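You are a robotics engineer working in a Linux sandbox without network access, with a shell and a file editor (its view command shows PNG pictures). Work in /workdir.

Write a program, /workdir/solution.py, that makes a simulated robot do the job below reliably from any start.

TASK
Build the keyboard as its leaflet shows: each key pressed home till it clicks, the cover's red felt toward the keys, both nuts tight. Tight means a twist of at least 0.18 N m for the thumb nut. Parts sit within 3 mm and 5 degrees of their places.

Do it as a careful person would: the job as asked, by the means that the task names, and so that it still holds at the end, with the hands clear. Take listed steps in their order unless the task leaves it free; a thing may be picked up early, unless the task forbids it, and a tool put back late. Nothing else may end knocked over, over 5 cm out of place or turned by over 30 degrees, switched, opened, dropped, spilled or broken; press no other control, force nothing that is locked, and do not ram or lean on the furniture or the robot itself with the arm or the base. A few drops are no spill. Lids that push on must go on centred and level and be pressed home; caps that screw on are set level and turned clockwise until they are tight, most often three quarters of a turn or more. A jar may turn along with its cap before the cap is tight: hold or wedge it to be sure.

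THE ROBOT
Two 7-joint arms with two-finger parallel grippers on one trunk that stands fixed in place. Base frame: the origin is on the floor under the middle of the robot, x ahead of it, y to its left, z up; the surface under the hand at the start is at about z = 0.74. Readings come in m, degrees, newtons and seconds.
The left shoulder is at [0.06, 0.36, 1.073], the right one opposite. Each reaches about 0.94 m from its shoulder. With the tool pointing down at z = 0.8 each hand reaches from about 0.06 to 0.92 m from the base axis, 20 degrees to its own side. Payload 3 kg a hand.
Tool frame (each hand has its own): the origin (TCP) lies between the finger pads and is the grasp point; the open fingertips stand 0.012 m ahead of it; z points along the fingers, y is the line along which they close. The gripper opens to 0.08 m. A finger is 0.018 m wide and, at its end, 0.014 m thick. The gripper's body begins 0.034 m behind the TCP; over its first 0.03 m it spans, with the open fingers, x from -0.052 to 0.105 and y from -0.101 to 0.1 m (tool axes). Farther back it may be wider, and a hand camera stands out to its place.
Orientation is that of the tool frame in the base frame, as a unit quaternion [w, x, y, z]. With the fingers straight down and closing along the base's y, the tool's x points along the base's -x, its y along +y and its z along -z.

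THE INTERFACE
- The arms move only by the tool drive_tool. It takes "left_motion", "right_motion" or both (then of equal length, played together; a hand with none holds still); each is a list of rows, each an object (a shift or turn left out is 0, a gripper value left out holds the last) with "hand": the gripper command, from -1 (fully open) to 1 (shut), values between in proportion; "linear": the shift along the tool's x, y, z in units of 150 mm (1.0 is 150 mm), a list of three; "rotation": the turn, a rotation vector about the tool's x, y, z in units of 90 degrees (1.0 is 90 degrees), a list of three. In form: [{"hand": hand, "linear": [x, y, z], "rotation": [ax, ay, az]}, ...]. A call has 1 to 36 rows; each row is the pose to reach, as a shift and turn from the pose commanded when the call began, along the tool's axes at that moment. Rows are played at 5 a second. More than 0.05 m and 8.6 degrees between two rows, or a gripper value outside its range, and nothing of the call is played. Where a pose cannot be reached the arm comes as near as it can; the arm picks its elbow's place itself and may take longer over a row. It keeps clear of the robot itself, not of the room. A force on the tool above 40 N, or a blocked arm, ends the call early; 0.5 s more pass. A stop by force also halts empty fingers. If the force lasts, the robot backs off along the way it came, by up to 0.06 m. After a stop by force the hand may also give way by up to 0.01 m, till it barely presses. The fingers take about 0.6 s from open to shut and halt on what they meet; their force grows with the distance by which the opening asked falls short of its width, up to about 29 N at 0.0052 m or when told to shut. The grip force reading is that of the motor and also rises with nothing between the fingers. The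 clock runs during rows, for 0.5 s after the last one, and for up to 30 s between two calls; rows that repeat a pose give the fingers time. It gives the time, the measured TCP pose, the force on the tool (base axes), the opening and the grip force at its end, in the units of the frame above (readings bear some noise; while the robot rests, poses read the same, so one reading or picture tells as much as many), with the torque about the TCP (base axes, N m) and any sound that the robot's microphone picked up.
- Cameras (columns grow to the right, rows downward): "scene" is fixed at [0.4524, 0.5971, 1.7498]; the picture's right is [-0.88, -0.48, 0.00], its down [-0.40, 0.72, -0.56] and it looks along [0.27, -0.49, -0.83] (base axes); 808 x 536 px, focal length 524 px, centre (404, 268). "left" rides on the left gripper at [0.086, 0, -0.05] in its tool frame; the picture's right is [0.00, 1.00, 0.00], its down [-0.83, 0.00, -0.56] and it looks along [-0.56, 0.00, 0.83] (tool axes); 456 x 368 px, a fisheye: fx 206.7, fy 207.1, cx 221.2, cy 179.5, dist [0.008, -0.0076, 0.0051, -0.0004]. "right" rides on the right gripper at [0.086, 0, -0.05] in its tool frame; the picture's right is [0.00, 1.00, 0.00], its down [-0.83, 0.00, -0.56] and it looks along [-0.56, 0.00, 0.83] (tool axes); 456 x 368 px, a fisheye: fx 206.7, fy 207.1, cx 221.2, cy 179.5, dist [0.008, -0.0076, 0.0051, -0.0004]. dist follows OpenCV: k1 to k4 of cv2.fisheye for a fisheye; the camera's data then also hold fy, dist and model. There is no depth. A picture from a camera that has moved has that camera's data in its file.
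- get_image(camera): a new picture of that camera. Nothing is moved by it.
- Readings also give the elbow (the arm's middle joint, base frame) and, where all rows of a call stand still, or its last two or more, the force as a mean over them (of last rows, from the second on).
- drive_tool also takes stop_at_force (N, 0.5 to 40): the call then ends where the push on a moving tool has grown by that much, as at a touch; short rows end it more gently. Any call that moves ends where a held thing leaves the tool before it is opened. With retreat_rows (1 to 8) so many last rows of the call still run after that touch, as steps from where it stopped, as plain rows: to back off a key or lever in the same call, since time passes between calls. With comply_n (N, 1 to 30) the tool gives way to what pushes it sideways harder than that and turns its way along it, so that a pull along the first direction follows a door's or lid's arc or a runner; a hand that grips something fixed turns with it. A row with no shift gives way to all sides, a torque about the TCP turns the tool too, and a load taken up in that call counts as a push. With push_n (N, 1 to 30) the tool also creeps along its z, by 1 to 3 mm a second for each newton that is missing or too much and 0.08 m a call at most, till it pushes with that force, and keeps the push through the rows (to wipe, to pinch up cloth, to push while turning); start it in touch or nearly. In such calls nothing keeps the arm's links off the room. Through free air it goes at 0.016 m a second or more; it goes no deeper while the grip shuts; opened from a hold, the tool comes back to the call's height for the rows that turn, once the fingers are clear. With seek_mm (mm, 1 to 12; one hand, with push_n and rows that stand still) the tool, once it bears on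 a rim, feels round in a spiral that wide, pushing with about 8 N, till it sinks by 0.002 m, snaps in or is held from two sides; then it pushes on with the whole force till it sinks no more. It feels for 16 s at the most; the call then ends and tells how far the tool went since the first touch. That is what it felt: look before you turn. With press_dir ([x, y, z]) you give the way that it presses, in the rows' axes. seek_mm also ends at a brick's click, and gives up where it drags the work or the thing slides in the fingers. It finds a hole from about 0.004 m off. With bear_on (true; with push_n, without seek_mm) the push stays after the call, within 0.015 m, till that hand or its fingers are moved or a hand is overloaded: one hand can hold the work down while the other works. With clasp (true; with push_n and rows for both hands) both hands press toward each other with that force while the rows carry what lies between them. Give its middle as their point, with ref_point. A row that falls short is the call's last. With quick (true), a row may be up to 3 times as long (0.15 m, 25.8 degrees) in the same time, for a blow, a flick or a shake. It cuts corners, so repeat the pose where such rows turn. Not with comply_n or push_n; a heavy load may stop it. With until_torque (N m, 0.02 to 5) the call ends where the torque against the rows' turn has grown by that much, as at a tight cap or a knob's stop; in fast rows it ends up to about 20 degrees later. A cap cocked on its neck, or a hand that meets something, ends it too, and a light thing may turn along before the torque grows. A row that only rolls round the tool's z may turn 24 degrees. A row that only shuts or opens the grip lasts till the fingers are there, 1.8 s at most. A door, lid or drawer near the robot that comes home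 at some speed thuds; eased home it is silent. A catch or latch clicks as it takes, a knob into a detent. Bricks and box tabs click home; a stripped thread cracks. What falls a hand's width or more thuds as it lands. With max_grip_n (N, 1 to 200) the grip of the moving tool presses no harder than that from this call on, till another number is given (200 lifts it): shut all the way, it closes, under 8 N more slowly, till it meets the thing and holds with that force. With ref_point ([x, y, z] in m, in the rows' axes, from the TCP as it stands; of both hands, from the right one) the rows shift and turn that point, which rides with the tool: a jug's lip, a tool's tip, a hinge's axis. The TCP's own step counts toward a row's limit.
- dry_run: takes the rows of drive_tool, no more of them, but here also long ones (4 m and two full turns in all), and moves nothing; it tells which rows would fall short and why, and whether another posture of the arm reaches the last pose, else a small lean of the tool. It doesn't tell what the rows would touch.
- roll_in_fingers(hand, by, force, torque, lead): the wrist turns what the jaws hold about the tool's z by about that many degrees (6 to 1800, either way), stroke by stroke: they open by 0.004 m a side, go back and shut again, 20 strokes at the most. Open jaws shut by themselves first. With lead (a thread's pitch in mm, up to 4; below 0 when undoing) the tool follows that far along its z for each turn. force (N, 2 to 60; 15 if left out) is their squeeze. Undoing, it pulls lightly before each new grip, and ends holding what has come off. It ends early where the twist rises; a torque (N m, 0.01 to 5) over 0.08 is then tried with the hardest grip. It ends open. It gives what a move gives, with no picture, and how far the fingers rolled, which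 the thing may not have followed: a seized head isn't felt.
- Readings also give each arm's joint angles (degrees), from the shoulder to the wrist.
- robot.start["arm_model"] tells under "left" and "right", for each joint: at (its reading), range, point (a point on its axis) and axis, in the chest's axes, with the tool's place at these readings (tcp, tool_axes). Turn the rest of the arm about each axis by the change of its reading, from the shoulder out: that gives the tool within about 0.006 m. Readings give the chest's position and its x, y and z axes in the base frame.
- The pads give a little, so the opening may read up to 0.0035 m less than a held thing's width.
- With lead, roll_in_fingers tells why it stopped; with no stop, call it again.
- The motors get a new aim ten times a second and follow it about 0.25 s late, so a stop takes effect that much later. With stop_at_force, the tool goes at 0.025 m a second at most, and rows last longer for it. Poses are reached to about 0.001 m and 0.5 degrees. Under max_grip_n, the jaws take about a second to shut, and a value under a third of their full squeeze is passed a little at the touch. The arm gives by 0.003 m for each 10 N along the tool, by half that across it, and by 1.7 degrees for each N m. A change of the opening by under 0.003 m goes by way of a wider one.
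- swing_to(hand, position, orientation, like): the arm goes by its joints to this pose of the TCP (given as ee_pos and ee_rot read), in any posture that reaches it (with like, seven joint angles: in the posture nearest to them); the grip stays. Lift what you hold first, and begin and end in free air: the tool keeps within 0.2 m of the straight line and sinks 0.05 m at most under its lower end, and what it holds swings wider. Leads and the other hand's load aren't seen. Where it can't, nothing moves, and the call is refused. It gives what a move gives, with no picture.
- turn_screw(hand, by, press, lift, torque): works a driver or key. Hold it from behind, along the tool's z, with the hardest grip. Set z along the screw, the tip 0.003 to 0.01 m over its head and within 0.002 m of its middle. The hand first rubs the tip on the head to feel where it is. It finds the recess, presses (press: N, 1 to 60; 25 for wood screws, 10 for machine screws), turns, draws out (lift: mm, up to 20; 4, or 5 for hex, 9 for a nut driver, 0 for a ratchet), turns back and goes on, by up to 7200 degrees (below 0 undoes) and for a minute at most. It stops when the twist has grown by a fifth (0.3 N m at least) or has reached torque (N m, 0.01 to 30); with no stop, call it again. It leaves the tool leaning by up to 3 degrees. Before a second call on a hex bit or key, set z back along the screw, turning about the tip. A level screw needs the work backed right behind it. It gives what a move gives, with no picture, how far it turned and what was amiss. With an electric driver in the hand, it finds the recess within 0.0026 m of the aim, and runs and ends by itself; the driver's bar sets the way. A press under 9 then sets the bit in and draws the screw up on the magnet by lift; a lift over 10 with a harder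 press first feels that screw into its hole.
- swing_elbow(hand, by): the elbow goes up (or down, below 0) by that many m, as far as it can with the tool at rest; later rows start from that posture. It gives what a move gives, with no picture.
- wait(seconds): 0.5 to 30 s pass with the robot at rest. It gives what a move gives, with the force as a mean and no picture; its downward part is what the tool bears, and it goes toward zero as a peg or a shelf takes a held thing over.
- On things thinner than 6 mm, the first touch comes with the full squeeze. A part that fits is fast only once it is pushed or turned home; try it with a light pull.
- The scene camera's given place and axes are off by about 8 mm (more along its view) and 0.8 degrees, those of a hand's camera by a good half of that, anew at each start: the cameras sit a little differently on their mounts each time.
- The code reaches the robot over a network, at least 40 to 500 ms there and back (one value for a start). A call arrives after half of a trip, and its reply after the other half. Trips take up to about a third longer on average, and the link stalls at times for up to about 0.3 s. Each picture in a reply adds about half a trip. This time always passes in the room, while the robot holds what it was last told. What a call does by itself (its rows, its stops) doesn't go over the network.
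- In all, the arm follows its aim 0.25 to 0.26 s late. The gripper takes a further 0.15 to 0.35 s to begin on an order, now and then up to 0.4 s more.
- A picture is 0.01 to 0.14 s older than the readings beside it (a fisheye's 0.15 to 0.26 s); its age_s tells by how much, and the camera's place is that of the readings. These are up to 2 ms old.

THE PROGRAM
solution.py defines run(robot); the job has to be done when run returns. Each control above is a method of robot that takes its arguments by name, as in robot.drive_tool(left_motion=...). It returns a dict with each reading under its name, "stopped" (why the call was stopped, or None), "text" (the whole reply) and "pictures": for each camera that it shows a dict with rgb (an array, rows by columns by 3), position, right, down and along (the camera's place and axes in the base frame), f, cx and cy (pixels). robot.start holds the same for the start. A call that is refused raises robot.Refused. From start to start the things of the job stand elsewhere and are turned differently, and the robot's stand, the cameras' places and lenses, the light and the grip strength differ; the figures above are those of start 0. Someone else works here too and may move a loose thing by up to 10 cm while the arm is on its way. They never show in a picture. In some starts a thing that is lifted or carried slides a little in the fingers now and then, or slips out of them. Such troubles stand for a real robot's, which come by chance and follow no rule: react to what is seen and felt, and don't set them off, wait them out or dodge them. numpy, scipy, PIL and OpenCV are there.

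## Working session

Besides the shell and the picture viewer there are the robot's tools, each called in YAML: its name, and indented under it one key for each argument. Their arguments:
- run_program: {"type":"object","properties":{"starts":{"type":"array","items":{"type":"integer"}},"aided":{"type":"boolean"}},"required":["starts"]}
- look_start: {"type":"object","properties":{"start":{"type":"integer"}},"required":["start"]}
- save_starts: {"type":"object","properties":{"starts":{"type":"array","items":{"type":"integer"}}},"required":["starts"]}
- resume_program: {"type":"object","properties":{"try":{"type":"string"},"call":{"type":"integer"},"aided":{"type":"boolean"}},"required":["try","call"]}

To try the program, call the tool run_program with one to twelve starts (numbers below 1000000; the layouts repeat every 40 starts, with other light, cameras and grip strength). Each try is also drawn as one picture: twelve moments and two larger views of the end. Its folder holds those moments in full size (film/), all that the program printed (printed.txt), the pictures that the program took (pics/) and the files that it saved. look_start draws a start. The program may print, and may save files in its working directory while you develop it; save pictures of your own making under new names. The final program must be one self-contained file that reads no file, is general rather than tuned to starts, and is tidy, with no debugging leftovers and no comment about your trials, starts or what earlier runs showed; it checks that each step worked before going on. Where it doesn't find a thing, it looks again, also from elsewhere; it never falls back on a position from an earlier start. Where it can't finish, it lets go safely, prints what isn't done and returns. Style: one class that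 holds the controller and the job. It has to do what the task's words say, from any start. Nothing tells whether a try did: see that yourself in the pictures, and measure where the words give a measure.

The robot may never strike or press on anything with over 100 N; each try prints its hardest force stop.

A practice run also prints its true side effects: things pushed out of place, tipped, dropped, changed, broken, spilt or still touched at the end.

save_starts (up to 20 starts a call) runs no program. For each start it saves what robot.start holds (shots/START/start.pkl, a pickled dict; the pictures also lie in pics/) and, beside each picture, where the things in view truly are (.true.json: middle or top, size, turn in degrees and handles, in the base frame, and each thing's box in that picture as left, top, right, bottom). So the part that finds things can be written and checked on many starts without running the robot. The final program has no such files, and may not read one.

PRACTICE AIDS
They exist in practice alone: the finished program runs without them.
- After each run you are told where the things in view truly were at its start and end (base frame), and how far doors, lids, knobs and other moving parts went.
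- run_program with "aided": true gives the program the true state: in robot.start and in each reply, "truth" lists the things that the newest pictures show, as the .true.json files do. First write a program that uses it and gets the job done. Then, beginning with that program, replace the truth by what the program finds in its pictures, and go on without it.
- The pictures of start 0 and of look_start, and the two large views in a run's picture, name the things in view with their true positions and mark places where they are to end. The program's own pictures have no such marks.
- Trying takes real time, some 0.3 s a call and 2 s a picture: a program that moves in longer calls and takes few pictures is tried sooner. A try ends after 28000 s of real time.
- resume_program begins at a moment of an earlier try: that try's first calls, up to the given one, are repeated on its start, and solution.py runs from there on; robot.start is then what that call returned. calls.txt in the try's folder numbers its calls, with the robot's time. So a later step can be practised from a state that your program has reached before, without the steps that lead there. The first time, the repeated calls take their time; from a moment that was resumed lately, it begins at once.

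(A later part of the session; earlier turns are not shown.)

```bash
cd /workdir; cat src/g_reach.py src/h_plan.py
```

```text
# ---------------------------------------------------------------- where a hand can go

SIDE = {"left": 1, "right": -1}
SHOULDERS = {hand: np.array([0.06, 0.36 * side, 1.073]) for hand, side in SIDE.items()}
POINTING_DOWN = turn(Y, 180)
OPEN = 80 * MM
EYE = np.array([86, 0, -50]) * MM
DETOURS = ((0, 0), (0.84, 0), (0.84, 0.05), (0.88, 0.05), (0.82, 0.12), (0.92, 0.12), (1.0, 0.2))    # up to, and back by
CHART_CORNER, CHART_CELLS = np.array([0.15, -0.85]), (1050, 1700)
BODY_POINTS = np.vstack([solid(*HAND_BODY, spacing=12 * MM).points, *HAND_BODY,
                         box([1], range(-96, 97, 12), [-35])])
FINGER_POINTS = np.vstack([solid(*fingers(0)[2:], spacing=5 * MM).points, *fingers(0)[2:],
                           box((-4, 4), (5, 9), [12.4])])


def wrist_of(hand, tools):
    """Where the wrist joint lies for tool poses (n x 4 x 4), with the elbow upright."""
    along = tools[:, :3, 2]
    flange = tools[:, :3, 3] - 0.2072 * along - SHOULDERS[hand]
    return flange - 0.088 * unit(flange - along * np.sum(flange * along, axis=1, keepdims=True))


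def arm_strain(hand, tools):
    """How awkward tool poses are for an arm: 0 at ease, infinite out of reach."""
    wrist, along = wrist_of(hand, tools), tools[:, :3, 2]
    span = np.linalg.norm(wrist, axis=1)
    forearm = np.arcsin(wrist[:, 2] / span) - np.arccos(np.clip((span ** 2 + 0.0476) / (0.7856 * span), -1, 1))
    bend = wrap(np.degrees(forearm - np.arctan2(along[:, 2], np.sum(along * unit(wrist * [1, 1, 0]), axis=1))) - 12)
    roll = abs(wrist_roll(hand, tools))
    strain = (ramp(span, 0.68, 0.715) + 2 * ramp(bend, 20, -25) + ramp(roll, 100, 150)
              + ramp(-SIDE[hand] * tools[:, 1, 3], 0, 0.25))
    possible = (span < 0.716) & (span > 0.25) & (bend > -26) & (roll < 152)
    return np.where(possible & (wrist[:, 2] + SHOULDERS[hand][2] > CASE_Z + 0.08), strain, np.inf)


def upright_yaw(tools):
    """The heading of tools once their lean is taken out; 0 with the camera toward the robot."""
    x, z = tools[..., :3, 0], tools[..., :3, 2]
    level = x[..., :2] + z[..., :2] * x[..., 2:] / (1 - z[..., 2:])
    return np.degrees(np.arctan2(-level[..., 1], -level[..., 0]))


def wrist_roll(hand, tools):
    """The last joint's angle from the middle of its range, as a turn about the vertical."""
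    offset = tools[..., :3, 3] - 0.2 * tools[..., :3, 2] - SHOULDERS[hand]
    return wrap(upright_yaw(tools) - np.degrees(np.arctan2(offset[..., 1], offset[..., 0])) + 45 * SIDE[hand])


def between(hand, start, end, shares):
    """Tool poses on the way from one to another, turning the way that the wrist allows."""
    leans = [turn_of(turn_onto(-Z, pose[:3, 2])) for pose in (start, end)]
    first, sweep = upright_yaw(start), wrap(upright_yaw(end) - upright_yaw(start))
    sweep += 360 * round((wrist_roll(hand, end) - wrist_roll(hand, start) - sweep) / 360)
    return np.array([shift(start[:3, 3] + s * (end[:3, 3] - start[:3, 3])) @ turn(leans[0] + s * (leans[1] - leans[0]))
                     @ turn(Z, first + s * sweep) @ POINTING_DOWN for s in shares])


def draw_heights(members):
    """A chart (1 mm cells) of the heights of the table and of (solid, pose) members on it."""
    heights = np.full(CHART_CELLS, TABLE_Z, np.float32)
    for shape, pose in members:
        if not np.array_equal(getattr(shape, "drawn_at", None), pose):
            placed = assembled([(shape, pose)])
            low, high = (np.clip((end(placed.corners[:, :2], axis=0) - CHART_CORNER) / MM + more, 0, CHART_CELLS).astype(int)
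                         for end, more in ((np.min, 0), (np.max, 2)))
            cells = np.dstack(np.mgrid[low[0]:high[0], low[1]:high[1]]) * MM + CHART_CORNER
            shape.drawn_at, shape.area = pose.copy(), np.s_[low[0]:high[0], low[1]:high[1]]
            shape.drawn = np.array([top_of(placed, row) for row in cells]).reshape(cells.shape[:2])
        heights[shape.area] = np.maximum(heights[shape.area], shape.drawn)
    return heights


def height_at(heights, points):
    cells = np.clip(((points[..., :2] - CHART_CORNER) / MM + 0.5).astype(int), 0, np.array(CHART_CELLS) - 1)
    return heights[cells[..., 0], cells[..., 1]]


def make_chart(heights, case):
    """What the hand must keep off: heights, also widened for its fingers and for its body."""
    near, wide = (cv2.dilate(heights, cv2.getStructuringElement(cv2.MORPH_ELLIPSE, (n, n))) for n in (3, 13))
    return Record(heights=heights, near=near, wide=wide, case=case)


def stand_distance(case, points):
    """How far points are from the ledge and the leaflets that lean back over it."""
    x = (points - case[:3, 3]) @ case[:3, 0] - LEDGE_X
    z = points[..., 2] - case[2, 3]
    return np.maximum(np.maximum(-x, LEDGE_Z[0] - z), (z - LEDGE_Z[1]) * 0.54 - x * 0.84)


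def place_points(tools, points):
    return points @ tools[:, :3, :3].transpose(0, 2, 1) + tools[:, None, :3, 3]


def hand_points(tools, opening):
    """Points on the fingers and on the body of the hand, for each tool pose."""
    finger = place_points(tools, FINGER_POINTS * [1, 0, 1])
    aside = (FINGER_POINTS[:, 1] + np.reshape(opening, (-1, 1)) / 2)[..., None] * tools[:, None, :3, 1]
    return np.hstack([finger + aside, finger - aside]), place_points(tools, BODY_POINTS)


def room(chart, tools, opening, load=None):
    """How far the hand, and the points of its load, stay above or off everything at tool poses."""
    finger, body = hand_points(tools, opening)
    groups = [(finger, chart.near, 0), (body, chart.wide, 2 * MM)]
    if load is not None:
        groups.append((place_points(tools, load), chart.near, 0))
    return np.min([np.minimum(points[..., 2] - height_at(heights, points), stand_distance(chart.case, points))
                   .min(axis=1, initial=1) - margin for points, heights, margin in groups], axis=0)


def room_from(shape, pose, tools, opening):
    """How far the hand stays off one solid."""
    points = np.hstack(hand_points(inverse(pose) @ tools, opening))
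    return distance_to(shape, points.reshape(-1, 3)).reshape(points.shape[:2]).min(axis=1, initial=1)


def way_points(hand, start, end, cell=12 * MM):
    distance, degrees = gap(start, end)
    count = 2 + int(max(distance / cell, degrees / 6, abs(wrist_roll(hand, end) - wrist_roll(hand, start)) / 6))
    return between(hand, start, end, np.linspace(0, 1, count))


def find_route(chart, hand, start, end, opening, load=None):
    """Corners of a free way between two tool poses, or None."""
    def raised(pose, height, back):
        local = carry(inverse(chart.case), pose[:3, 3])
        return shift(max(height - pose[2, 3], 0) * Z - np.clip(local[0], 0, back) * chart.case[:3, 0]) @ pose

    at_ends = room(chart, np.array([start, end]), opening, load).min() - 2 * MM
    for margin, staged, (height, back) in itertools.product((8 * MM, 3 * MM), (False, True), DETOURS):
        out, down = ([pose, *staged * [raised(pose, 0, back)], raised(pose, height, back)] for pose in (start, end))
        corners = out + down[::-1]
        legs = [way_points(hand, a, b) for a, b in zip(corners, corners[1:])]
        middle = legs[len(legs) // 2][slice(None) if height else slice(2, -2)]
        if (room(chart, middle, opening, load).min(initial=1) >= margin + 2 * MM
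                and room(chart, np.concatenate(legs), opening, load).min() >= np.clip(at_ends, -5 * MM, margin)):
            return [b for a, b in zip(corners, corners[1:]) if not np.allclose(a, b)] or [end]
    return None


@functools.cache
def camera_stances(distance):
    """Tool poses that have the origin in the upper part of the picture, and how awkward each is."""
    found = []
    for yaw, pitch, ahead, aside in itertools.product(range(0, 360, 15), (0, 12, -12, 24, -24), (26, 10), (0, 22, -22)):
        look = (turn(Y, -ahead) @ turn(X, aside))[:3, 2]
        found.append((turn(Z, yaw) @ POINTING_DOWN @ turn(Y, pitch) @ shift(-EYE - distance * look),
                      abs(pitch) / 40 + abs(aside) / 40))
    return [np.array(column) for column in zip(*found)]


def view_options(chart, hand, start, point, toward, distance, yaw=None):
    """Yields costs and tool poses for looking at a point from about the direction toward."""
    tools, costs = camera_stances(distance)
    tools = shift(point) @ tools
    eyes = place_points(tools, EYE[None])[:, 0]
    costs = (costs + arm_strain(hand, tools) + np.degrees(np.arccos(np.clip(unit(eyes - point) @ unit(toward), -1, 1))) / 12
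             + abs(wrist_roll(hand, tools) - wrist_roll(hand, start)) / 120
             + (0 if yaw is None else abs(wrap(upright_yaw(tools) - yaw)) / 20))
    for i in np.argsort(costs)[:300]:
        sight = point + np.outer(np.linspace(0.15, 1, 20), eyes[i] - point)
        if (costs[i] < np.inf and room(chart, tools[[i]], OPEN)[0] > 18 * MM and stand_distance(chart.case, sight).min() > 8 * MM
                and (sight[:, 2] > height_at(chart.wide, sight)).all()):
            yield costs[i], tools[i]


# ---------------------------------------------------------------- grips and what to do with them

PITCHES = [0] + [sign * pitch for pitch in (8, 16, 24, 31, 38, 43, 48, 58) for sign in (1, -1)]
DEPTHS = {"white": (4.2, 5.5, 10, 14), "black": (5, 10, 16), "cover": (8,), "nut": (6.5, 9.5)}
LEAST_ROOM, RELEASE, HOME = 1.2 * MM, 7 * MM, 1.4 * MM
LONGEST_PUSH, PUSH_GAP = 55 * MM, 4 * MM
TWISTS = (25, -25, 45, -45, 60, -60)

# How a part may be set down on its way, and how far from that it may lean and still fall into it.
RESTS = {"white": [(np.eye(4), 0), (turn(Y, -90), 0)],
         "black": [(np.eye(4), 0), (np.eye(4), 14), (turn(X, 90), 0)],
         "cover": [(np.eye(4), 0)],
         "nut": [(np.eye(4), 0), (np.eye(4), 16), (turn(Y, 90), 0), (turn(Y, 90), 8)]}


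@functools.cache
def grips_of(name):
    """All grips of a kind of part: the tool's pose in the part's axes, and how good each is."""
    kind, found = KINDS[name], []
    pad = box(np.linspace(-9, 9, 13), [0], np.linspace(-7, 12.4, 14))
    for axis, sides, place, size in kind.holds:
        width = size @ axis
        for side, flip, pitch, depth in itertools.product(sides, (1, -1), PITCHES, DEPTHS[kind.family]):
            pose = np.eye(4)
            pose[:3, :3] = np.array([np.cross(flip * axis, -side), flip * axis, -side]).T
            pose = pose @ turn(Y, pitch)
            offsets = carry(pose, pad)
            level = offsets @ side - (offsets @ side).min()
            touching = level <= depth * MM
            pose[:3, 3] = (place - offsets[touching].mean(axis=0)
                           + side * (abs(size @ side) / 2 - depth * MM + level[touching].mean()))
            lever = np.linalg.norm((place - kind.middle) * (1 - axis) * (1 - abs(side)))
            cost = (lever / (0.2 * kind.size.max()) + abs(pitch) / 40 + 12 / touching.sum() + (depth < 5)
                    + 2 * (width > 0.07))
            # A black key lies square in the fingers only where they reach below its tapered top.
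            square = {"white": lever < 26 * MM, "black": place[2] + size[2] / 2 < depth * MM}.get(kind.family, True)
            final = square and side[2] > 0.9 and abs(pitch) < 35 and width < 0.07
            found.append((pose, width, cost, place, final, depth - 18 * abs(np.sin(np.radians(pitch))) > 1.5))
    pose, width, cost, place, final, deep = map(np.array, zip(*found))
    keep = np.concatenate([room_from(kind.shape, np.eye(4), pose[i:i + 100], width[i:i + 100] + 2 * MM) > 0
                           for i in range(0, len(pose), 100)])
    return Record(pose=pose[keep], width=width[keep], cost=cost[keep], place=place[keep], final=final[keep],
                  deep=deep[keep])


def alike_poses(name, pose):
    """The poses in which a part would look and fit the same."""
    if name == "nut":
        level = pose @ turn(Z, heading(pose[2, :2]))
        return [level @ turn(Z, spin) for spin in range(0, 180, 15)]
    return [pose]


def way_out(chart, hand, tool, opening, shape, pose, load=None):
    """The shift that takes the hand well clear of a part and of all else, also with a load; or None."""
    shares = np.array([0.05, 0.1, 0.2, 0.35, 0.5, 0.75, 1])
    for length, wanted, slant in itertools.product((55 * MM, 44 * MM), (14 * MM, 5 * MM), (0, 0.2, 0.45, 0.8)):
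        offset = unit(Z - slant * chart.case[:3, 0]) * length
        tools = np.array([shift(offset * share) @ tool for share in shares])
        if ((room(chart, tools, opening) > np.maximum(LEAST_ROOM, wanted * shares ** 2)).all()
                and arm_strain(hand, tools).max() < np.inf and room_from(shape, pose, tools, opening).min() > 0
                and (load is None or lifts_freely(chart, place_points(np.array([tool, *tools]), load)))):
            return offset
    return None


def lifts_freely(chart, points):
    """Whether a load's points, place by place on their way up, run into nothing."""
    above = (points[..., 2] - height_at(chart.heights, points)).min(axis=1)
    return above.min() > min(above[0], 0) - 3 * MM and stand_distance(chart.case, points[1:]).min() > 2 * MM


def pick_options(scene, name, pose, twists=(0,)):
    """The ways to grip a part where it lies, cheapest first.

    With a twist, the fingers come down askew and turn the part into line as they shut.
    """
    kind, grips, options = KINDS[name], grips_of(name), []
    for alike, twist in itertools.product(alike_poses(name, pose), twists):
        tools = alike @ grips.pose
        index = np.flatnonzero((abs(tools[:, 2, 1]) < 0.62) & (tools[:, 2, 2] < -0.45) & (grips.deep | (not twist)))
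        tools, pivots = tools[index], carry(alike, grips.place[index])
        slope = np.arcsin(tools[:, 2, 1])
        excess = np.clip(slope, -0.17, 0.17) - slope
        change = np.tile(np.eye(4), (len(index), 1, 1))
        change[:, :3, :3] = turn(Z, twist)[:3, :3] @ Rotation.from_rotvec(
            unit(np.cross(tools[:, :3, 1], Z)) * excess[:, None]).as_matrix()
        change[:, :3, 3] = pivots - np.einsum("nij,nj->ni", change[:, :3, :3], pivots)
        tools = change @ tools
        strains = {hand: arm_strain(hand, tools) for hand in SIDE}
        waiting = np.minimum(*strains.values()) < np.inf
        for spare, penalty in ((80 * MM, 3),) if twist else ((16 * MM, 0), (10 * MM, 0.3), (5.5 * MM, 1)):
            chosen = np.flatnonzero(waiting)
            openings = np.minimum(grips.width[index[chosen]] + spare, OPEN)
            free = room(scene.chart, tools[chosen], openings) > LEAST_ROOM
            if twist:
                free[free] = room_from(kind.shape, alike, tools[chosen[free]], OPEN) > 2 * MM
            waiting[chosen[free]] = False
            for i, opening in zip(chosen[free], openings[free]):
                if twist and not sweeps_freely(scene.chart, kind, alike, pivots[i], twist):
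                    continue
                cost = grips.cost[index[i]] + penalty + abs(twist) / 30 + 4 * abs(excess[i]) + 1 + tools[i, 2, 2]
                options += [Record(hand=hand, index=index[i], tool=tools[i], opening=opening, part=alike,
                                   twist=twist, square=not twist and abs(excess[i]) < 0.04, cost=cost + strain[i])
                            for hand, strain in strains.items()
                            if strain[i] < np.inf]
    return sorted(options, key=lambda option: option.cost)


def sweeps_freely(chart, kind, pose, pivot, twist):
    swings = np.array([shift(pivot) @ turn(Z, twist * share) @ shift(-pivot) @ pose for share in (0.25, 0.5, 0.75, 1)])
    points = place_points(swings, kind.shape.points)
    return (points[..., 2] - height_at(chart.heights, points)).min() > -4 * MM


def release_height(chart, tools, widths):
    """How far above its seat a part must be let go for the fingers to stay off its neighbours."""
    return np.maximum(0.6 * MM - np.minimum(*(room(chart, tools, widths + s) for s in (0, RELEASE + MM))), 0)


def seat_options(scene, name, seat, grips, widths):
    """For each hand, the cost of seating a part with each grip, and the turn of a round part."""
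    spins = range(0, 360, 15) if name == "nut" else [0]
    highest = {"nut": 0, "cover": 12}.get(name, 6.5) * MM
    costs = {hand: [] for hand in SIDE}
    for spin in spins:
        tools = seat @ turn(Z, spin) @ grips
        lift = release_height(scene.chart, tools, widths)
        for hand in SIDE:
            strain = np.maximum(arm_strain(hand, tools), arm_strain(hand, shift(35 * MM * Z) @ tools))
            if name == "nut":
                strain = strain + np.minimum(sum(arm_strain(hand, seat @ turn(Z, spin + s) @ grips) for s in (30, -30)), 5)
            costs[hand].append(np.where(lift <= highest, strain + lift / (8 * MM), np.inf))
    return {hand: (np.min(cost, axis=0), np.array(spins)[np.argmin(cost, axis=0)]) for hand, cost in costs.items()}


def free_spots(scene, near, radius):
    """Level, empty places to set a part down, the handiest first."""
    chart = scene.chart
    spots = carry(chart.case, plan_grid(np.array([-0.14, 0.02, 0]), 0.18, 0.45, 20 * MM).reshape(-1, 3))
    around = np.vstack([drum(0, 0, radius / MM * share, [0], sides=40) for share in np.linspace(0.1, 1, 8)])
    heights = height_at(chart.wide, spots[:, None] + around)
    spots[:, 2] = height_at(chart.heights, spots)
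    level = (heights.max(axis=1) < spots[:, 2] + MM) & (heights.min(axis=1) > spots[:, 2] - MM) & (spots[:, 2] < BOARD_Z + MM)
    spots = spots[level]
    costs = (np.linalg.norm(spots - near, axis=1) / 0.3
             + np.min([abs(np.linalg.norm((spots - s)[:, :2], axis=1) - 0.57) for s in SHOULDERS.values()], axis=0) / 0.08)
    chosen = []
    for spot in spots[np.argsort(costs)]:
        if len(chosen) < 6 and all(np.linalg.norm(spot - other) > 0.08 for other in chosen):
            chosen.append(spot)
    return chosen


def set_down_options(scene, name, hand, rest, slack, grips, widths, near):
    """Poses in which a part can come to rest on a face, and for each grip the tool's pose and cost."""
    kind = KINDS[name]
    corners = carry(rest, kind.shape.corners)
    lying, radius = shift(-corners[:, 2].min() * Z) @ rest, np.linalg.norm(corners[:, :2], axis=1).max()
    holds = []
    for grip in grips:
        tool = rest @ grip
        eased = turn(tool[:3, 1], -slack * np.sign(tool[2, 0])) @ rest
        holds.append(shift(-carry(eased, kind.shape.corners)[:, 2].min() * Z) @ eased @ grip)
    places = np.array([shift(spot) @ turn(Z, yaw) for spot in free_spots(scene, near, max(radius + 4 * MM, 0.04))
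                       for yaw in range(0, 360, 30)]).reshape(-1, 4, 4)
    tools = (places[:, None] @ np.array(holds)).reshape(-1, 4, 4)
    costs = arm_strain(hand, tools) + 1 + tools[:, 2, 2] + np.linalg.norm(tools[:, :3, 3] - near, axis=1) / 0.3
    chosen = np.flatnonzero(costs < np.inf)
    openings = np.minimum(np.tile(widths, len(places))[chosen] + 10 * MM, OPEN)
    costs[chosen[room(scene.chart, tools[chosen], openings) < LEAST_ROOM]] = np.inf
    return places @ lying, tools.reshape(-1, len(grips), 4, 4), costs.reshape(-1, len(grips))


def moves_toward(scene, name, pose, seat, rests, twists=(0,), direct=True):
    """Yields moves that bring a part nearer to its seat, the best first.

    A move is a pick with a goal: the seat itself, or a place from where the part can go on,
    resting in one of the ways that come earlier in rests.
    """
    grips, options = grips_of(name), pick_options(scene, name, pose, twists)
    final = [option for option in options if direct and option.square and grips.final[option.index]]
    if final:
        index = sorted({option.index for option in final})
        seating = seat_options(scene, name, seat, grips.pose[index], grips.width[index])
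        costs = [option.cost + seating[option.hand][0][index.index(option.index)] for option in final]
        for i in np.argsort(costs)[:8]:
            if costs[i] < np.inf:
                option = final[i]
                spin = seating[option.hand][1][index.index(option.index)]
                yield Record(**{**vars(option), "cost": costs[i]}, goal=None, carries=1,
                             release=seat @ turn(Z, spin) @ grips.pose[option.index])
    for count, (rest, slack) in enumerate(rests):
        held, candidates, found = rest @ grips.pose, [], []
        fitting = (held[:, 2, 2] < -0.45) & (abs(held[:, 2, 1]) < 0.2) & (abs(held[:, 2, 0]) * 45 >= slack)
        for hand in SIDE:
            usable = {option.index: option for option in options[::-1] if option.hand == hand and fitting[option.index]}
            usable = sorted(usable.values(), key=lambda option: option.cost + 2 * held[option.index, 2, 2])[:30]
            if usable:
                index = [option.index for option in usable]
                goals, tools, costs = set_down_options(scene, name, hand, rest, slack, grips.pose[index],
                                                       grips.width[index], pose[:3, 3])
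                costs = costs + [option.cost for option in usable]
                candidates += [Record(**{**vars(usable[row.argmin()]), "cost": row.min()}, goal=goal, release=tool[row.argmin()])
                               for goal, tool, row in zip(goals, tools, costs) if row.min() < np.inf]
        earlier = [other for other in rests[:count] if not np.allclose(other[0], rest)]
        for move in sorted(candidates, key=lambda candidate: candidate.cost)[:12]:
            onward = next(moves_toward(scene, name, move.goal, seat, earlier), None)
            if onward:
                move.cost, move.carries = move.cost + onward.cost, onward.carries + 1
                found.append(move)
            if len(found) == (3 if scene.thorough else 1):
                break
        yield from sorted(found, key=lambda move: move.cost)


def good_moves(scene, name, pose, seat, direct=True):
    """Yields the moves that the hand can also get to and away from, the best first."""
    for twists in ((0,), TWISTS):
        for move in moves_toward(scene, name, pose, seat, RESTS[KINDS[name].family], twists, direct):
            load = carry(inverse(grips_of(name).pose[move.index]), KINDS[name].shape.points)
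            move.lift = way_out(scene.chart, move.hand, move.tool, move.opening, KINDS[name].shape, move.part, load)
            if move.lift is not None:
                yield move


# ---------------------------------------------------------------- pushing a part to where it can be gripped

def pushes_of(chart, kind, pose):
    """Yields pushes against a part's ends and sides, each with the pose that should come of it."""
    points, middle = carry(pose, kind.shape.points), carry(pose, kind.middle)
    long = unit(pose[:3, 0] * [1, 1, 0]) if kind.family != "nut" else chart.case[:3, 0]
    half = np.ptp(points @ long) / 2
    across, ends = np.cross(Z, long), (0,) if kind.family == "nut" else (0, half - 12 * MM, 12 * MM - half)
    choices = [(sign * long, 0, (30, 55, 90, 140, 200)) for sign in (1, -1)]
    choices += [(sign * across, end, (18, 30, 45)) for sign in (1, -1) for end in ends]
    for way, end, lengths in choices:
        aside = np.cross(Z, way)
        faces = points[abs((points - middle - end * long) @ aside) < 14 * MM]
        faces = faces[faces @ way < (faces @ way).min() + 2 * MM]
        contact = (faces.min(axis=0) + faces.max(axis=0)) / 2 * [1, 1, 0] + faces[:, 2].max() * Z
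        topples = contact[2] - points[:, 2].min() > 1.6 * np.ptp(points @ way)
        for length in () if topples else np.array(lengths) * MM:
            if end:
                pivot = middle - 0.42 * half ** 2 / end * long
                degrees = np.degrees(np.arctan(length / ((pivot - contact) @ aside)))
                steps = [shift(pivot) @ turn(Z, degrees * s) @ shift(-pivot) @ pose for s in np.linspace(0, 1, 8)]
            else:
                steps = [shift(way * length * s) @ pose for s in np.linspace(0, 1, 8)]
            swept = place_points(np.array(steps), kind.shape.points)
            clearance = (swept[..., 2] - height_at(chart.heights, swept)).min(axis=1)
            if clearance.min() < min(clearance[0], 0) - 3 * MM:
                break
            yield Record(way=way, contact=contact, length=length, outcome=steps[-1])


@functools.cache
def pusher_poses():
    """Tool poses and openings that put a fingertip before a top edge at the origin, to push along x."""
    found = []
    for yaw, skew, pitch, side in itertools.product(range(0, 360, 90), (0, 13, -13), PITCHES[:-2], (0, 1, -1)):
        tool, opening = turn(Z, yaw + skew) @ POINTING_DOWN @ turn(Y, pitch), abs(side) * OPEN
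        tips = carry(tool, np.vstack([(FINGER_POINTS + opening / 2 * Y) * [1, s, 1] for s in (1, -1) if s * side >= 0]))
        for dip, offset in itertools.product((9, 5), (0, 6, -6)):
            low = tips[tips[:, 2] < tips[:, 2].min() + (dip + 1) * MM]
            tip = [low[:, 0].max(), low[low[:, 0] > low[:, 0].max() - 4 * MM, 1].mean(), low[:, 2].min()]
            found.append((shift(np.array([-PUSH_GAP / MM, offset, -dip]) * MM - tip) @ tool, opening,
                          abs(pitch) / 40 + abs(skew) / 10 + abs(side) + (dip < 6) + abs(offset) / 8))
    return [np.array(column) for column in zip(*found)]


def place_pusher(chart, kind, pose, push):
    """Gives a push the best hand, opening and starting pose; says whether there is any."""
    tools, openings, costs = pusher_poses()
    tools = shift(push.contact) @ turn(Z, heading(push.way)) @ tools
    push.stroke = push.way * (min(push.length, LONGEST_PUSH) + PUSH_GAP)
    strains = {hand: np.maximum(arm_strain(hand, tools), arm_strain(hand, shift(push.stroke) @ tools)) for hand in SIDE}
    costs = costs + np.minimum(*strains.values())
    palm_free = stand_distance(chart.case, place_points(tools, np.vstack(HAND_BODY))).min(axis=1) > 0
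    for order in np.array_split(np.argsort(np.where(palm_free, costs, np.inf))[:np.sum(palm_free & (costs < np.inf))], 8):
        for share in (0, 1, 0.75, 0.5, 0.25):
            order = order[room(chart, shift(push.stroke * share) @ tools[order], openings[order]) > LEAST_ROOM]
        for i in order[:12]:
            push.hand, push.tool, push.opening = min(SIDE, key=lambda hand: strains[hand][i]), tools[i], openings[i]
            push.lift = way_out(chart, push.hand, push.tool, push.opening, kind.shape, pose)
            if push.lift is not None:
                return True
    return False


def best_push(scene, name, pose):
    """The first of a few short pushes after which a part should be free to grip, or None."""
    kind, chart, waiting, tried = KINDS[name], scene.chart, [], []

    def offer(start, earlier):
        for push in pushes_of(chart, kind, start):
            push.start, push.series = start, earlier + [push]
            push.rank = (sum(1 + each.length / 0.12 for each in push.series)
                         + 6 * ramp(carry(inverse(chart.case), push.outcome[:3, 3])[0], 0.05, 0.19))
            waiting.append(push)
        waiting.sort(key=lambda push: -push.rank)

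    offer(pose, [])
    while waiting and len(tried) < 45:
        push = waiting.pop()
        known = any(np.less(gap(push.outcome, other), (10 * MM, 6)).all() for other in tried)
        if not known and place_pusher(chart, kind, push.start, push):
            tried.append(push.outcome)
            outcome = settle(kind, push.outcome, chart.heights)
            if len(pick_options(scene, name, outcome, (0, 45, -45))) >= 4:
                return push.series[0]
            if len(push.series) < 3:
                offer(outcome, push.series)
    return None
```

```bash
cd /workdir; sed -n 1,400p src/i_job.py
```

```text
# ---------------------------------------------------------------- the controller and the job

PARKED = {hand: shift([0.38, 0.48 * side, 1.0]) @ POINTING_DOWN for hand, side in SIDE.items()}
# How far above its seat a part first meets the case, and from where down it is caught on its pins or studs.
ENTRY = {"white": (9.4 * MM, 7.8 * MM), "black": (18 * MM, 7.8 * MM), "cover": (21 * MM, 14 * MM), "nut": (11 * MM, 7.5 * MM)}
SEARCH_STEPS = np.array([(0, 0, 0), (0, 0, 0), (1.2, 0, 0), (-1.2, 0, 0), (0, 0.9, 0), (0, -0.9, 0)]) * MM
THREAD_PITCH, THREAD_TURNS, TIGHT = 0.9 * MM, 6.5, 0.28
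SURVEY_OFFSETS = ((0, 0), (50, 70), (-50, -70), (60, -40), (-30, 45))


class Setback(Exception):
    """Something did not go as planned; the step may be tried again."""


class Builder:
    """Drives the robot and keeps track of the case, the loose parts and the steps that are done."""

    def __init__(self, robot):
        self.robot, self.state = robot, robot.start
        self.mounts = {hand: np.eye(4) for hand in SIDE}
        self.bench = self.case = self.ground = None
        self.loose, self.seated, self.lost_at, self.doubted = [], [], [], []
        self.held = self.dropped = None
        self.unlatched, self.clicked = 0, False
        self.survey_offsets = itertools.cycle(SURVEY_OFFSETS)

    # ------------------------------------------------------------ readings and plain moves

    def tool(self, hand):
        w, x, y, z = self.state[f"{hand}_ee_rot"]
        pose = shift(self.state[f"{hand}_ee_pos"])
        pose[:3, :3] = Rotation.from_quat([x, y, z, w]).as_matrix()
        return pose

    def width(self, hand):
        return self.state[f"{hand}_width"]

    def rows(self, hand, poses):
        steps = inverse(self.tool(hand)) @ np.array(poses)
        return [{"linear": (step[:3, 3] / 0.15).tolist(), "rotation": (turn_of(step) / 90).tolist()} for step in steps]

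    def command(self, control, **arguments):
        """Calls one of the robot's controls and heeds what it heard and felt; says whether it was stopped early."""
        try:
            self.state = control(**arguments)
        except self.robot.Refused as refusal:
            raise Setback(f"the robot refused a move ({refusal})") from None
        heard, held = str(self.state.get("heard")), self.held
        self.unlatched = max(self.unlatched + heard.count("pop") - heard.count("snap"), 0)
        self.clicked |= "snap" in heard
        if held and self.width(held.hand) < held.width - 3.5 * MM:
            self.lost_at.append(self.tool(held.hand)[:3, 3])
            self.held, self.dropped = None, held.name
            raise Setback(f"the {held.name} left the fingers")
        return bool(self.state.get("stopped"))

    def drive(self, hand, rows, **options):
        return self.command(self.robot.drive_tool, **{f"{hand}_motion": rows}, **options)

    def open_to(self, hand, opening, **options):
        self.drive(hand, [{"hand": float(np.clip(1 - 2 * opening / OPEN, -1, 1))}], **options)

    def glide(self, hand, target):
        """Moves through free air, starting and ending softly."""
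        path = way_points(hand, self.tool(hand), target)
        degrees = sum(gap(a, b)[1] for a, b in zip(path, path[1:]))
        for end in (path[len(path) // 2], target) if degrees > 165 else (target,):
            distance, turned = gap(self.tool(hand), end)
            shares = np.linspace(0, 1, 2 + int(1.5 * max(distance / 0.07, turned / 17, 0.7)))[1:]
            rows = self.rows(hand, between(hand, self.tool(hand), end, shares ** 2 * (3 - 2 * shares)))
            if self.drive(hand, rows + rows[-1:] * 3, quick=True):
                raise Setback(f"the {hand} arm was stopped on its way")
        if np.greater(gap(self.tool(hand), target), (12 * MM, 5)).any():
            raise Setback(f"the {hand} arm fell short")

    def align(self, hand, target, tolerance):
        """Takes out what is left between the tool and a near pose."""
        for _ in range(4):
            distance, degrees = gap(self.tool(hand), target)
            if distance < tolerance and degrees < tolerance / MM:
                return
            share = 0.7 if distance < 2 * MM else 1
            self.drive(hand, self.rows(hand, between(hand, self.tool(hand), target, [share] * 2)))

    def feel(self, hand, offset, force, pace=2.5 * MM, slow_for=15 * MM):
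        """Shifts the tool, the last part slowly, and stops at a touch; says whether it touched."""
        length = np.linalg.norm(offset)
        fast = max(length - slow_for, 0)
        marks = np.concatenate([np.linspace(0, fast, 1 + int(np.ceil(fast / (5 * MM))))[1:],
                                np.linspace(fast, length, 2 + int((length - fast) / pace))[1:], [length]])
        poses = [shift(unit(offset) * mark) @ self.tool(hand) for mark in marks]
        return self.drive(hand, self.rows(hand, poses), stop_at_force=force)

    def rise(self, hand, offset):
        """Takes the tool straight away from where it worked."""
        self.glide(hand, shift(offset) @ self.tool(hand))

    def can_follow(self, hand, corners):
        """Whether the arm can go through the given poses from where it is."""
        poses = [self.tool(hand)]
        for corner in corners:
            poses += list(between(hand, poses[-1], corner, (0.25, 0.5, 0.75, 1)))
        rows, last = self.rows(hand, poses[1:]), np.zeros(3)
        for row in rows:
            rotation = np.array(row["rotation"])
            last = min(rotation, rotation - 4 * unit(rotation), key=lambda r: np.linalg.norm(r - last))
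            row["rotation"] = last.tolist()
        try:
            return f"{hand} hand would fall short" not in self.robot.dry_run(**{f"{hand}_motion": rows})
        except self.robot.Refused:
            return False

    def route(self, hand, start, target, chart):
        load = carry(self.held.pose, KINDS[self.held.name].shape.points) if self.held and self.held.hand == hand else None
        return find_route(chart, hand, start, target, self.width(hand), load)

    def travel(self, hand, target):
        """Brings the tool to a pose by a way that is clear of all that is known."""
        self.clear_other(hand)
        corners = self.route(hand, self.tool(hand), target, self.chart())
        if corners is None:
            raise Setback(f"no free way for the {hand} hand")
        for corner in corners:
            self.glide(hand, corner)

    def park(self, hand):
        if gap(self.tool(hand), PARKED[hand])[0] > 0.02:
            for corner in self.route(hand, self.tool(hand), PARKED[hand], self.chart()) or [
                    shift([-0.05, 0, 0.08]) @ self.tool(hand), PARKED[hand]]:
                self.glide(hand, corner)

    def clear_other(self, hand):
        self.park("left" if hand == "right" else "right")

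    # ------------------------------------------------------------ what is where

    def built(self):
        """The solids of the case and of what is already in it."""
        return [(CASE, self.case)] + [(KINDS[name].shape, self.case @ seat) for name, seat in self.seated]

    def bulk(self):
        return [(CASE_BULK, self.case)] + self.built()[1:]

    def others(self, without=None):
        return [(KINDS[part.name].shape, part.pose) for part in self.loose if part is not without]

    def solids(self, without=None):
        return self.built() + [(BOARD, self.bench)] + self.others(without)

    def blockers(self, point, without=None):
        near = [(shape, pose) for shape, pose in self.others(without) if np.linalg.norm(pose[:3, 3] - point) < 0.15]
        return self.bulk() + [(STAND, self.bench)] + near

    def chart(self, without=None, steps=None):
        """The heights of all things but one, with the given steps taken as done."""
        members = [(FURNITURE, self.bench), (CASE_BULK, self.case)]
        members += [(KINDS[name].shape, self.case @ seat) for name, seat in (self.seated if steps is None else steps)]
        return make_chart(draw_heights(members + self.others(without)), self.bench)

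    def missing(self):
        """How many parts of each family are neither in place nor known to lie anywhere."""
        names = [name for name, _ in self.seated] + [part.name for part in self.loose]
        return {family: sum(name in NAMES[family] for name, _ in STEPS) - sum(name in NAMES[family] for name in names)
                for family in FOOTPRINTS}

    # ------------------------------------------------------------ looking

    def photograph(self, hand):
        """Takes a picture once the arm has come to rest."""
        for _ in range(4):
            before = self.tool(hand)
            self.command(self.robot.wait, seconds=0.5)
            if np.less(gap(before, self.tool(hand)), (0.6 * MM, 0.2)).all():
                break
        picture = self.robot.get_image(camera=hand)["pictures"][hand]
        return make_view(picture, self.mounts[hand], self.tool(hand), self.width(hand))

    def look(self, hands, point, toward, distance, yaw=None):
        """Takes a picture of a point from about a direction, with the hand that does it best; or None."""
        chart, options = self.chart(), []
        for hand in hands:
            idle = gap(self.tool(hand), PARKED[hand])[0] < 0.02
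            options += [(cost + idle, hand, tool) for cost, tool in itertools.islice(
                view_options(chart, hand, self.tool(hand), point, toward, distance, yaw), 12)]
        for _, hand, tool in sorted(options, key=lambda option: option[0]):
            corners = self.route(hand, self.tool(hand), tool, chart)
            self.clear_other(hand)
            if corners and self.can_follow(hand, corners):
                for corner in corners:
                    self.glide(hand, corner)
                if self.width(hand) < OPEN - 4 * MM:
                    self.open_to(hand, OPEN)
                return self.photograph(hand)
        return None

    def find_case(self):
        """Finds the case, and with it how each camera really sits on its hand."""
        middle, spots = np.array([0.7, 0, CASE_Z]), []
        for offset in (0, 0.08, -0.08, 0.16):
            for hand in SIDE:
                spots.append(spot_case(self.photograph(hand), middle, 0.16, 0.3))
            best = max(spots, key=lambda spot: spot.score)
            if best.score > 0.3:
                break
            for hand, side in SIDE.items():
                self.glide(hand, shift([0.48 + offset, 0.22 * side, 1.0]) @ POINTING_DOWN)
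        self.bench = self.case = best.pose
        sightings = []
        for hand, side in SIDE.items():
            for yaw, distance in ((0, 0.19), (-80 * side, 0.17), (-35 * side, 0.21), (30 * side, 0.2)):
                if sum(sighting[0] == hand for sighting in sightings) < 3:
                    view = self.look([hand], carry(self.case, 20 * MM * Y), turn(Z, yaw)[:3, :3] @ [-0.45, 0, 1], distance, yaw)
                    borne, pose = sight_case(view, self.case) if view else (0, None)
                    if borne > 0.42:
                        sightings.append((hand, view.given, inverse(view.pose) @ pose))
        if {sighting[0] for sighting in sightings} != set(SIDE):
            raise Setback("the case was not found")
        self.case, self.mounts = solve_mounts(sightings, self.case)
        self.bench = self.case
        self.ground = draw_heights([(BOARD, self.bench)])

    def weighed(self, views):
        """The views that could be taken, each with its evidence of loose parts."""
        views = [view for view in views if view]
        if not views:
            raise Setback("no pose to look from")
        for view in views:
            weigh_evidence(view, self.bench, self.bulk())
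        return views

    def finds(self, views, grid, wanted, without=None):
        known = [part for part in self.loose if part is not without]
        found = search(views, grid, self.ground, self.bulk() + [(STAND, self.bench)], known, wanted)
        return [part for part in found if part.borne > 0.8 * SURE[KINDS[part.name].family]
                or all(gap(part.pose, pose)[0] > 10 * MM for pose in self.doubted)]

    def survey(self):
        """Looks over the whole table for the parts that are missing, from other places each time."""
        views, offset = [], next(self.survey_offsets)
        for hand, side in SIDE.items():
            for x, y in ((50, 85), (50, 250), (50, 410), (-185, 410), (-185, 250), (-185, 85)):
                point = carry(self.bench, np.array([x + offset[0], 20 + side * y + offset[1], -14]) * MM)
                views.append(self.look([hand], point, [-0.45, 0, 1], 0.23, yaw=0))
        grid = carry(self.bench, plan_grid(np.array([-0.07, 0.02, 0]), 0.33, 0.58, 2 * MM))
        self.take_in(self.finds(self.weighed(views), grid, self.missing()))

    def search_case(self):
        """Looks for the dropped part on the case."""
        middle = carry(self.case, np.array([10, 20, 15]) * MM)
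        views = self.weighed([self.look(SIDE, middle + 0.06 * np.multiply(toward, [0, 1, 0]), toward, 0.17)
                              for toward in ([-0.6, 0.3, 1], [0.25, 0.5, 1], [-0.6, -0.3, 1], [0.25, -0.5, 1])])
        part = find_perched(views, self.dropped, middle, 0.15, 0.2, self.solids())
        if part:
            self.loose.append(part)

    def look_for_missing(self, rounds):
        """Looks where things went missing, then on the case, and then everywhere."""
        places, self.lost_at = self.lost_at, []
        for place, toward in itertools.product(places, ([-0.3, 0, 1], [-0.3, 0.5, 1], [-0.3, -0.5, 1])):
            if any(self.missing().values()):
                point = place * [1, 1, 0] + BOARD_Z * Z
                views = self.weighed([self.look(SIDE, point, toward, 0.23)])
                self.take_in(self.finds(views, plan_grid(point, 0.22, 0.22, 2 * MM), self.missing()))
        if self.dropped and self.missing()[KINDS[self.dropped].family]:
            self.search_case()
        for _ in range(rounds):
            if any(self.missing().values()):
                self.survey()

    def take_in(self, parts):
        """Adds parts to the known ones; those that the pictures hardly bear out get a closer look at once."""
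        self.loose += parts
        for part in parts:
            if part.borne < 0.8 * SURE[KINDS[part.name].family] or part.inside < 0.5:
                with contextlib.suppress(Setback):
                    self.inspect(part)

    def forget(self, part):
        self.loose = [other for other in self.loose if other is not part]

    def lose(self, part):
        """Gives up a part's place as wrong; it is to be looked for again."""
        self.forget(part)
        self.doubted.append(part.pose)
        self.lost_at.append(part.pose[:3, 3])

    def check_neighbours(self, views, part):
        """Makes sure that the other parts in view are still where they were."""
        gone = [other for other in self.loose if other is not part and has_gone(views, other)
                and all(gap(other.pose, pose)[0] > 4 * MM for pose in self.doubted)]
        for other in gone:
            self.lose(other)
        if gone:
            raise Setback(f"a {gone[0].name} has been moved")

    def inspect(self, part):
        """Looks at a part closely from two sides, or from four if in doubt, to be sure what it is and how it lies."""
        kind, point, views = KINDS[part.name], part.pose[:3, 3], []
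        long = unit(part.pose[:3, np.argmax(kind.size * (1 - abs(part.pose[2, :3])))] * [1, 1, 0])
        across = np.cross(long, Z)
        pairs = [(across, -across), (long, -long)] if kind.family != "nut" else [(1.1 * Y - 0.6 * X, -1.1 * Y - 0.6 * X), (-2 * X, X)]
        by_case = distance_to(CASE_BULK, carry(inverse(self.case) @ part.pose, kind.shape.points)).min() < 8 * MM
        perched = part.perched or (by_case and self.dropped in NAMES[kind.family])
        for sides in pairs:
            views += self.weighed([self.look(SIDE, point, Z + 0.55 * side, 0.11 + 0.45 * kind.size.max()) for side in sides])
            found = [identify(views, kind.family, point, heading(long), self.ground, self.blockers(point, part), part)]
            if found[0].borne < 0.55 and not part.perched:
                found += self.finds(views, plan_grid(point, 0.11, 0.11, 2 * MM), {kind.family: 1}, part)
            found = [each for each in found if credible(each) and each.borne > 0.6 * SURE[kind.family]]
            if not perched and max([each.borne for each in found], default=1) > SURE[kind.family]:
                break
        if perched:
            name = self.dropped if self.dropped in NAMES[kind.family] else part.name
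            found += filter(None, [find_perched(views, name, point, 0.09, 0.09, self.solids(part), [part.pose])])
        found = [each for each in found if all(gap(each.pose, pose)[0] > 9 * MM for _, pose in self.others(part))]
        if not found:
            self.lose(part)
            raise Setback(f"the {part.name} is no longer where it was")
        best = max(found, key=lambda each: each.score - 0.08 * each.perched)
        if best.name == "no-notch key" and best.pose[:3, 0] @ part.pose[:3, 0] < 0:
            best.pose = best.pose @ turn(Z, 180)
        vars(part).update(vars(best), inspected=True, views=views)
        self.check_neighbours(views, part)

    def confirm(self, hand, part):
        """Checks from above a part that it still lies as it did; gives the small change of its pose."""
        view, = self.weighed([self.photograph(hand)])
        blockers = self.blockers(part.pose[:3, 3], part)
        alone = fit_resting([view], part.name, part.pose, self.ground, blockers)
        if has_gone([view], part) or np.greater(gap(alone, part.pose), (3 * MM, 6 if part.name != "nut" else 180)).any():
            part.inspected = False
            raise Setback(f"the {part.name} has been moved")
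        self.check_neighbours([view], part)
        before, part.pose = part.pose, fit_resting(part.views + [view], part.name, part.pose, self.ground, blockers)
        return shift(part.pose[:3, 3] - before[:3, 3]) if part.name == "nut" else part.pose @ inverse(before)

    def sight_load(self):
        """Measures how the held part sits in the fingers; gives the picture."""
        held = self.held
        view = self.photograph(held.hand)
        held.pose, slid = fit_held(view, held.name, held.gripped)
        if slid:
            held.gripped = held.pose
        return view

    def sight_seat(self, view):
        """Measures the case again, in the same picture as the part over it."""
        shape = assembled([(solid_, inverse(self.case) @ pose) for solid_, pose in self.built()])
        blockers = [(KINDS[self.held.name].shape, view.tool @ self.held.pose)]
        pose = fit([view], shape, self.case, (3, 3, 0.25, 0.2, 0.2, 1), (6, 4, 3, 2, 1.5), blockers, prior=self.bench)
        if support([view], shape, pose, blockers)[0] > 0.3:
            self.case = pose

    # ------------------------------------------------------------ handling a part

    def choose_move(self, part, seat, direct=True):
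        """The best move for a part that the arm can really make, or None."""
        scene, chart = Record(chart=self.chart(part), thorough=True), self.chart()
        for move in itertools.islice(good_moves(scene, part.name, part.pose, seat, direct), 14):
            hand, hover, above = move.hand, shift(move.lift) @ move.tool, shift(40 * MM * Z) @ move.release
            corners = find_route(chart, hand, self.tool(hand), hover, move.opening)
            self.clear_other(hand)
            if corners and self.can_follow(hand, corners + [move.tool, hover, above, move.release]):
                return move
        return None

    def grip(self, part, move):
        """Comes down on a part and shuts the fingers on it."""
        hand, grips = move.hand, grips_of(part.name)
        self.travel(hand, shift(move.lift) @ move.tool)
        tool = self.confirm(hand, part) @ move.tool
        self.open_to(hand, move.opening)
        self.align(hand, shift(move.lift) @ tool, 1.2 * MM)
        touched = self.feel(hand, -move.lift, 4)
        part.inspected = False
        if touched and gap(self.tool(hand), tool)[0] > 2 * MM:
            self.glide(hand, shift(move.lift) @ tool)
            raise Setback(f"the hand touched something on its way to the {part.name}")
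        if not touched:
            self.align(hand, tool, 0.8 * MM)
        self.open_to(hand, 0, max_grip_n=200)
        if not -3 * MM < self.width(hand) - grips.width[move.index] < 1.5 * MM:
            self.open_to(hand, move.opening)
            self.rise(hand, move.lift)
            raise Setback(f"the fingers did not get the {part.name} squarely")
        self.forget(part)
        miss = inverse(tool) @ self.tool(hand)
        pose = inverse(grips.pose[move.index] @ shift(miss[:3, 3] * [1, 0, 1]) @ turn(Y, turn_of(miss)[1]))
        self.held = Record(hand=hand, name=part.name, width=self.width(hand), pose=pose, gripped=pose)

    def pick(self, part, move):
        self.grip(part, move)
        hand, clear = move.hand, shift(move.lift) @ self.tool(move.hand)
        if part.perched and self.feel(hand, 14 * MM * Z, 8, pace=2 * MM):
            self.let_go(RELEASE, part.pose, perched=True)
            self.glide(hand, clear)
            raise Setback(f"the {part.name} is stuck")
        self.glide(hand, clear)
```

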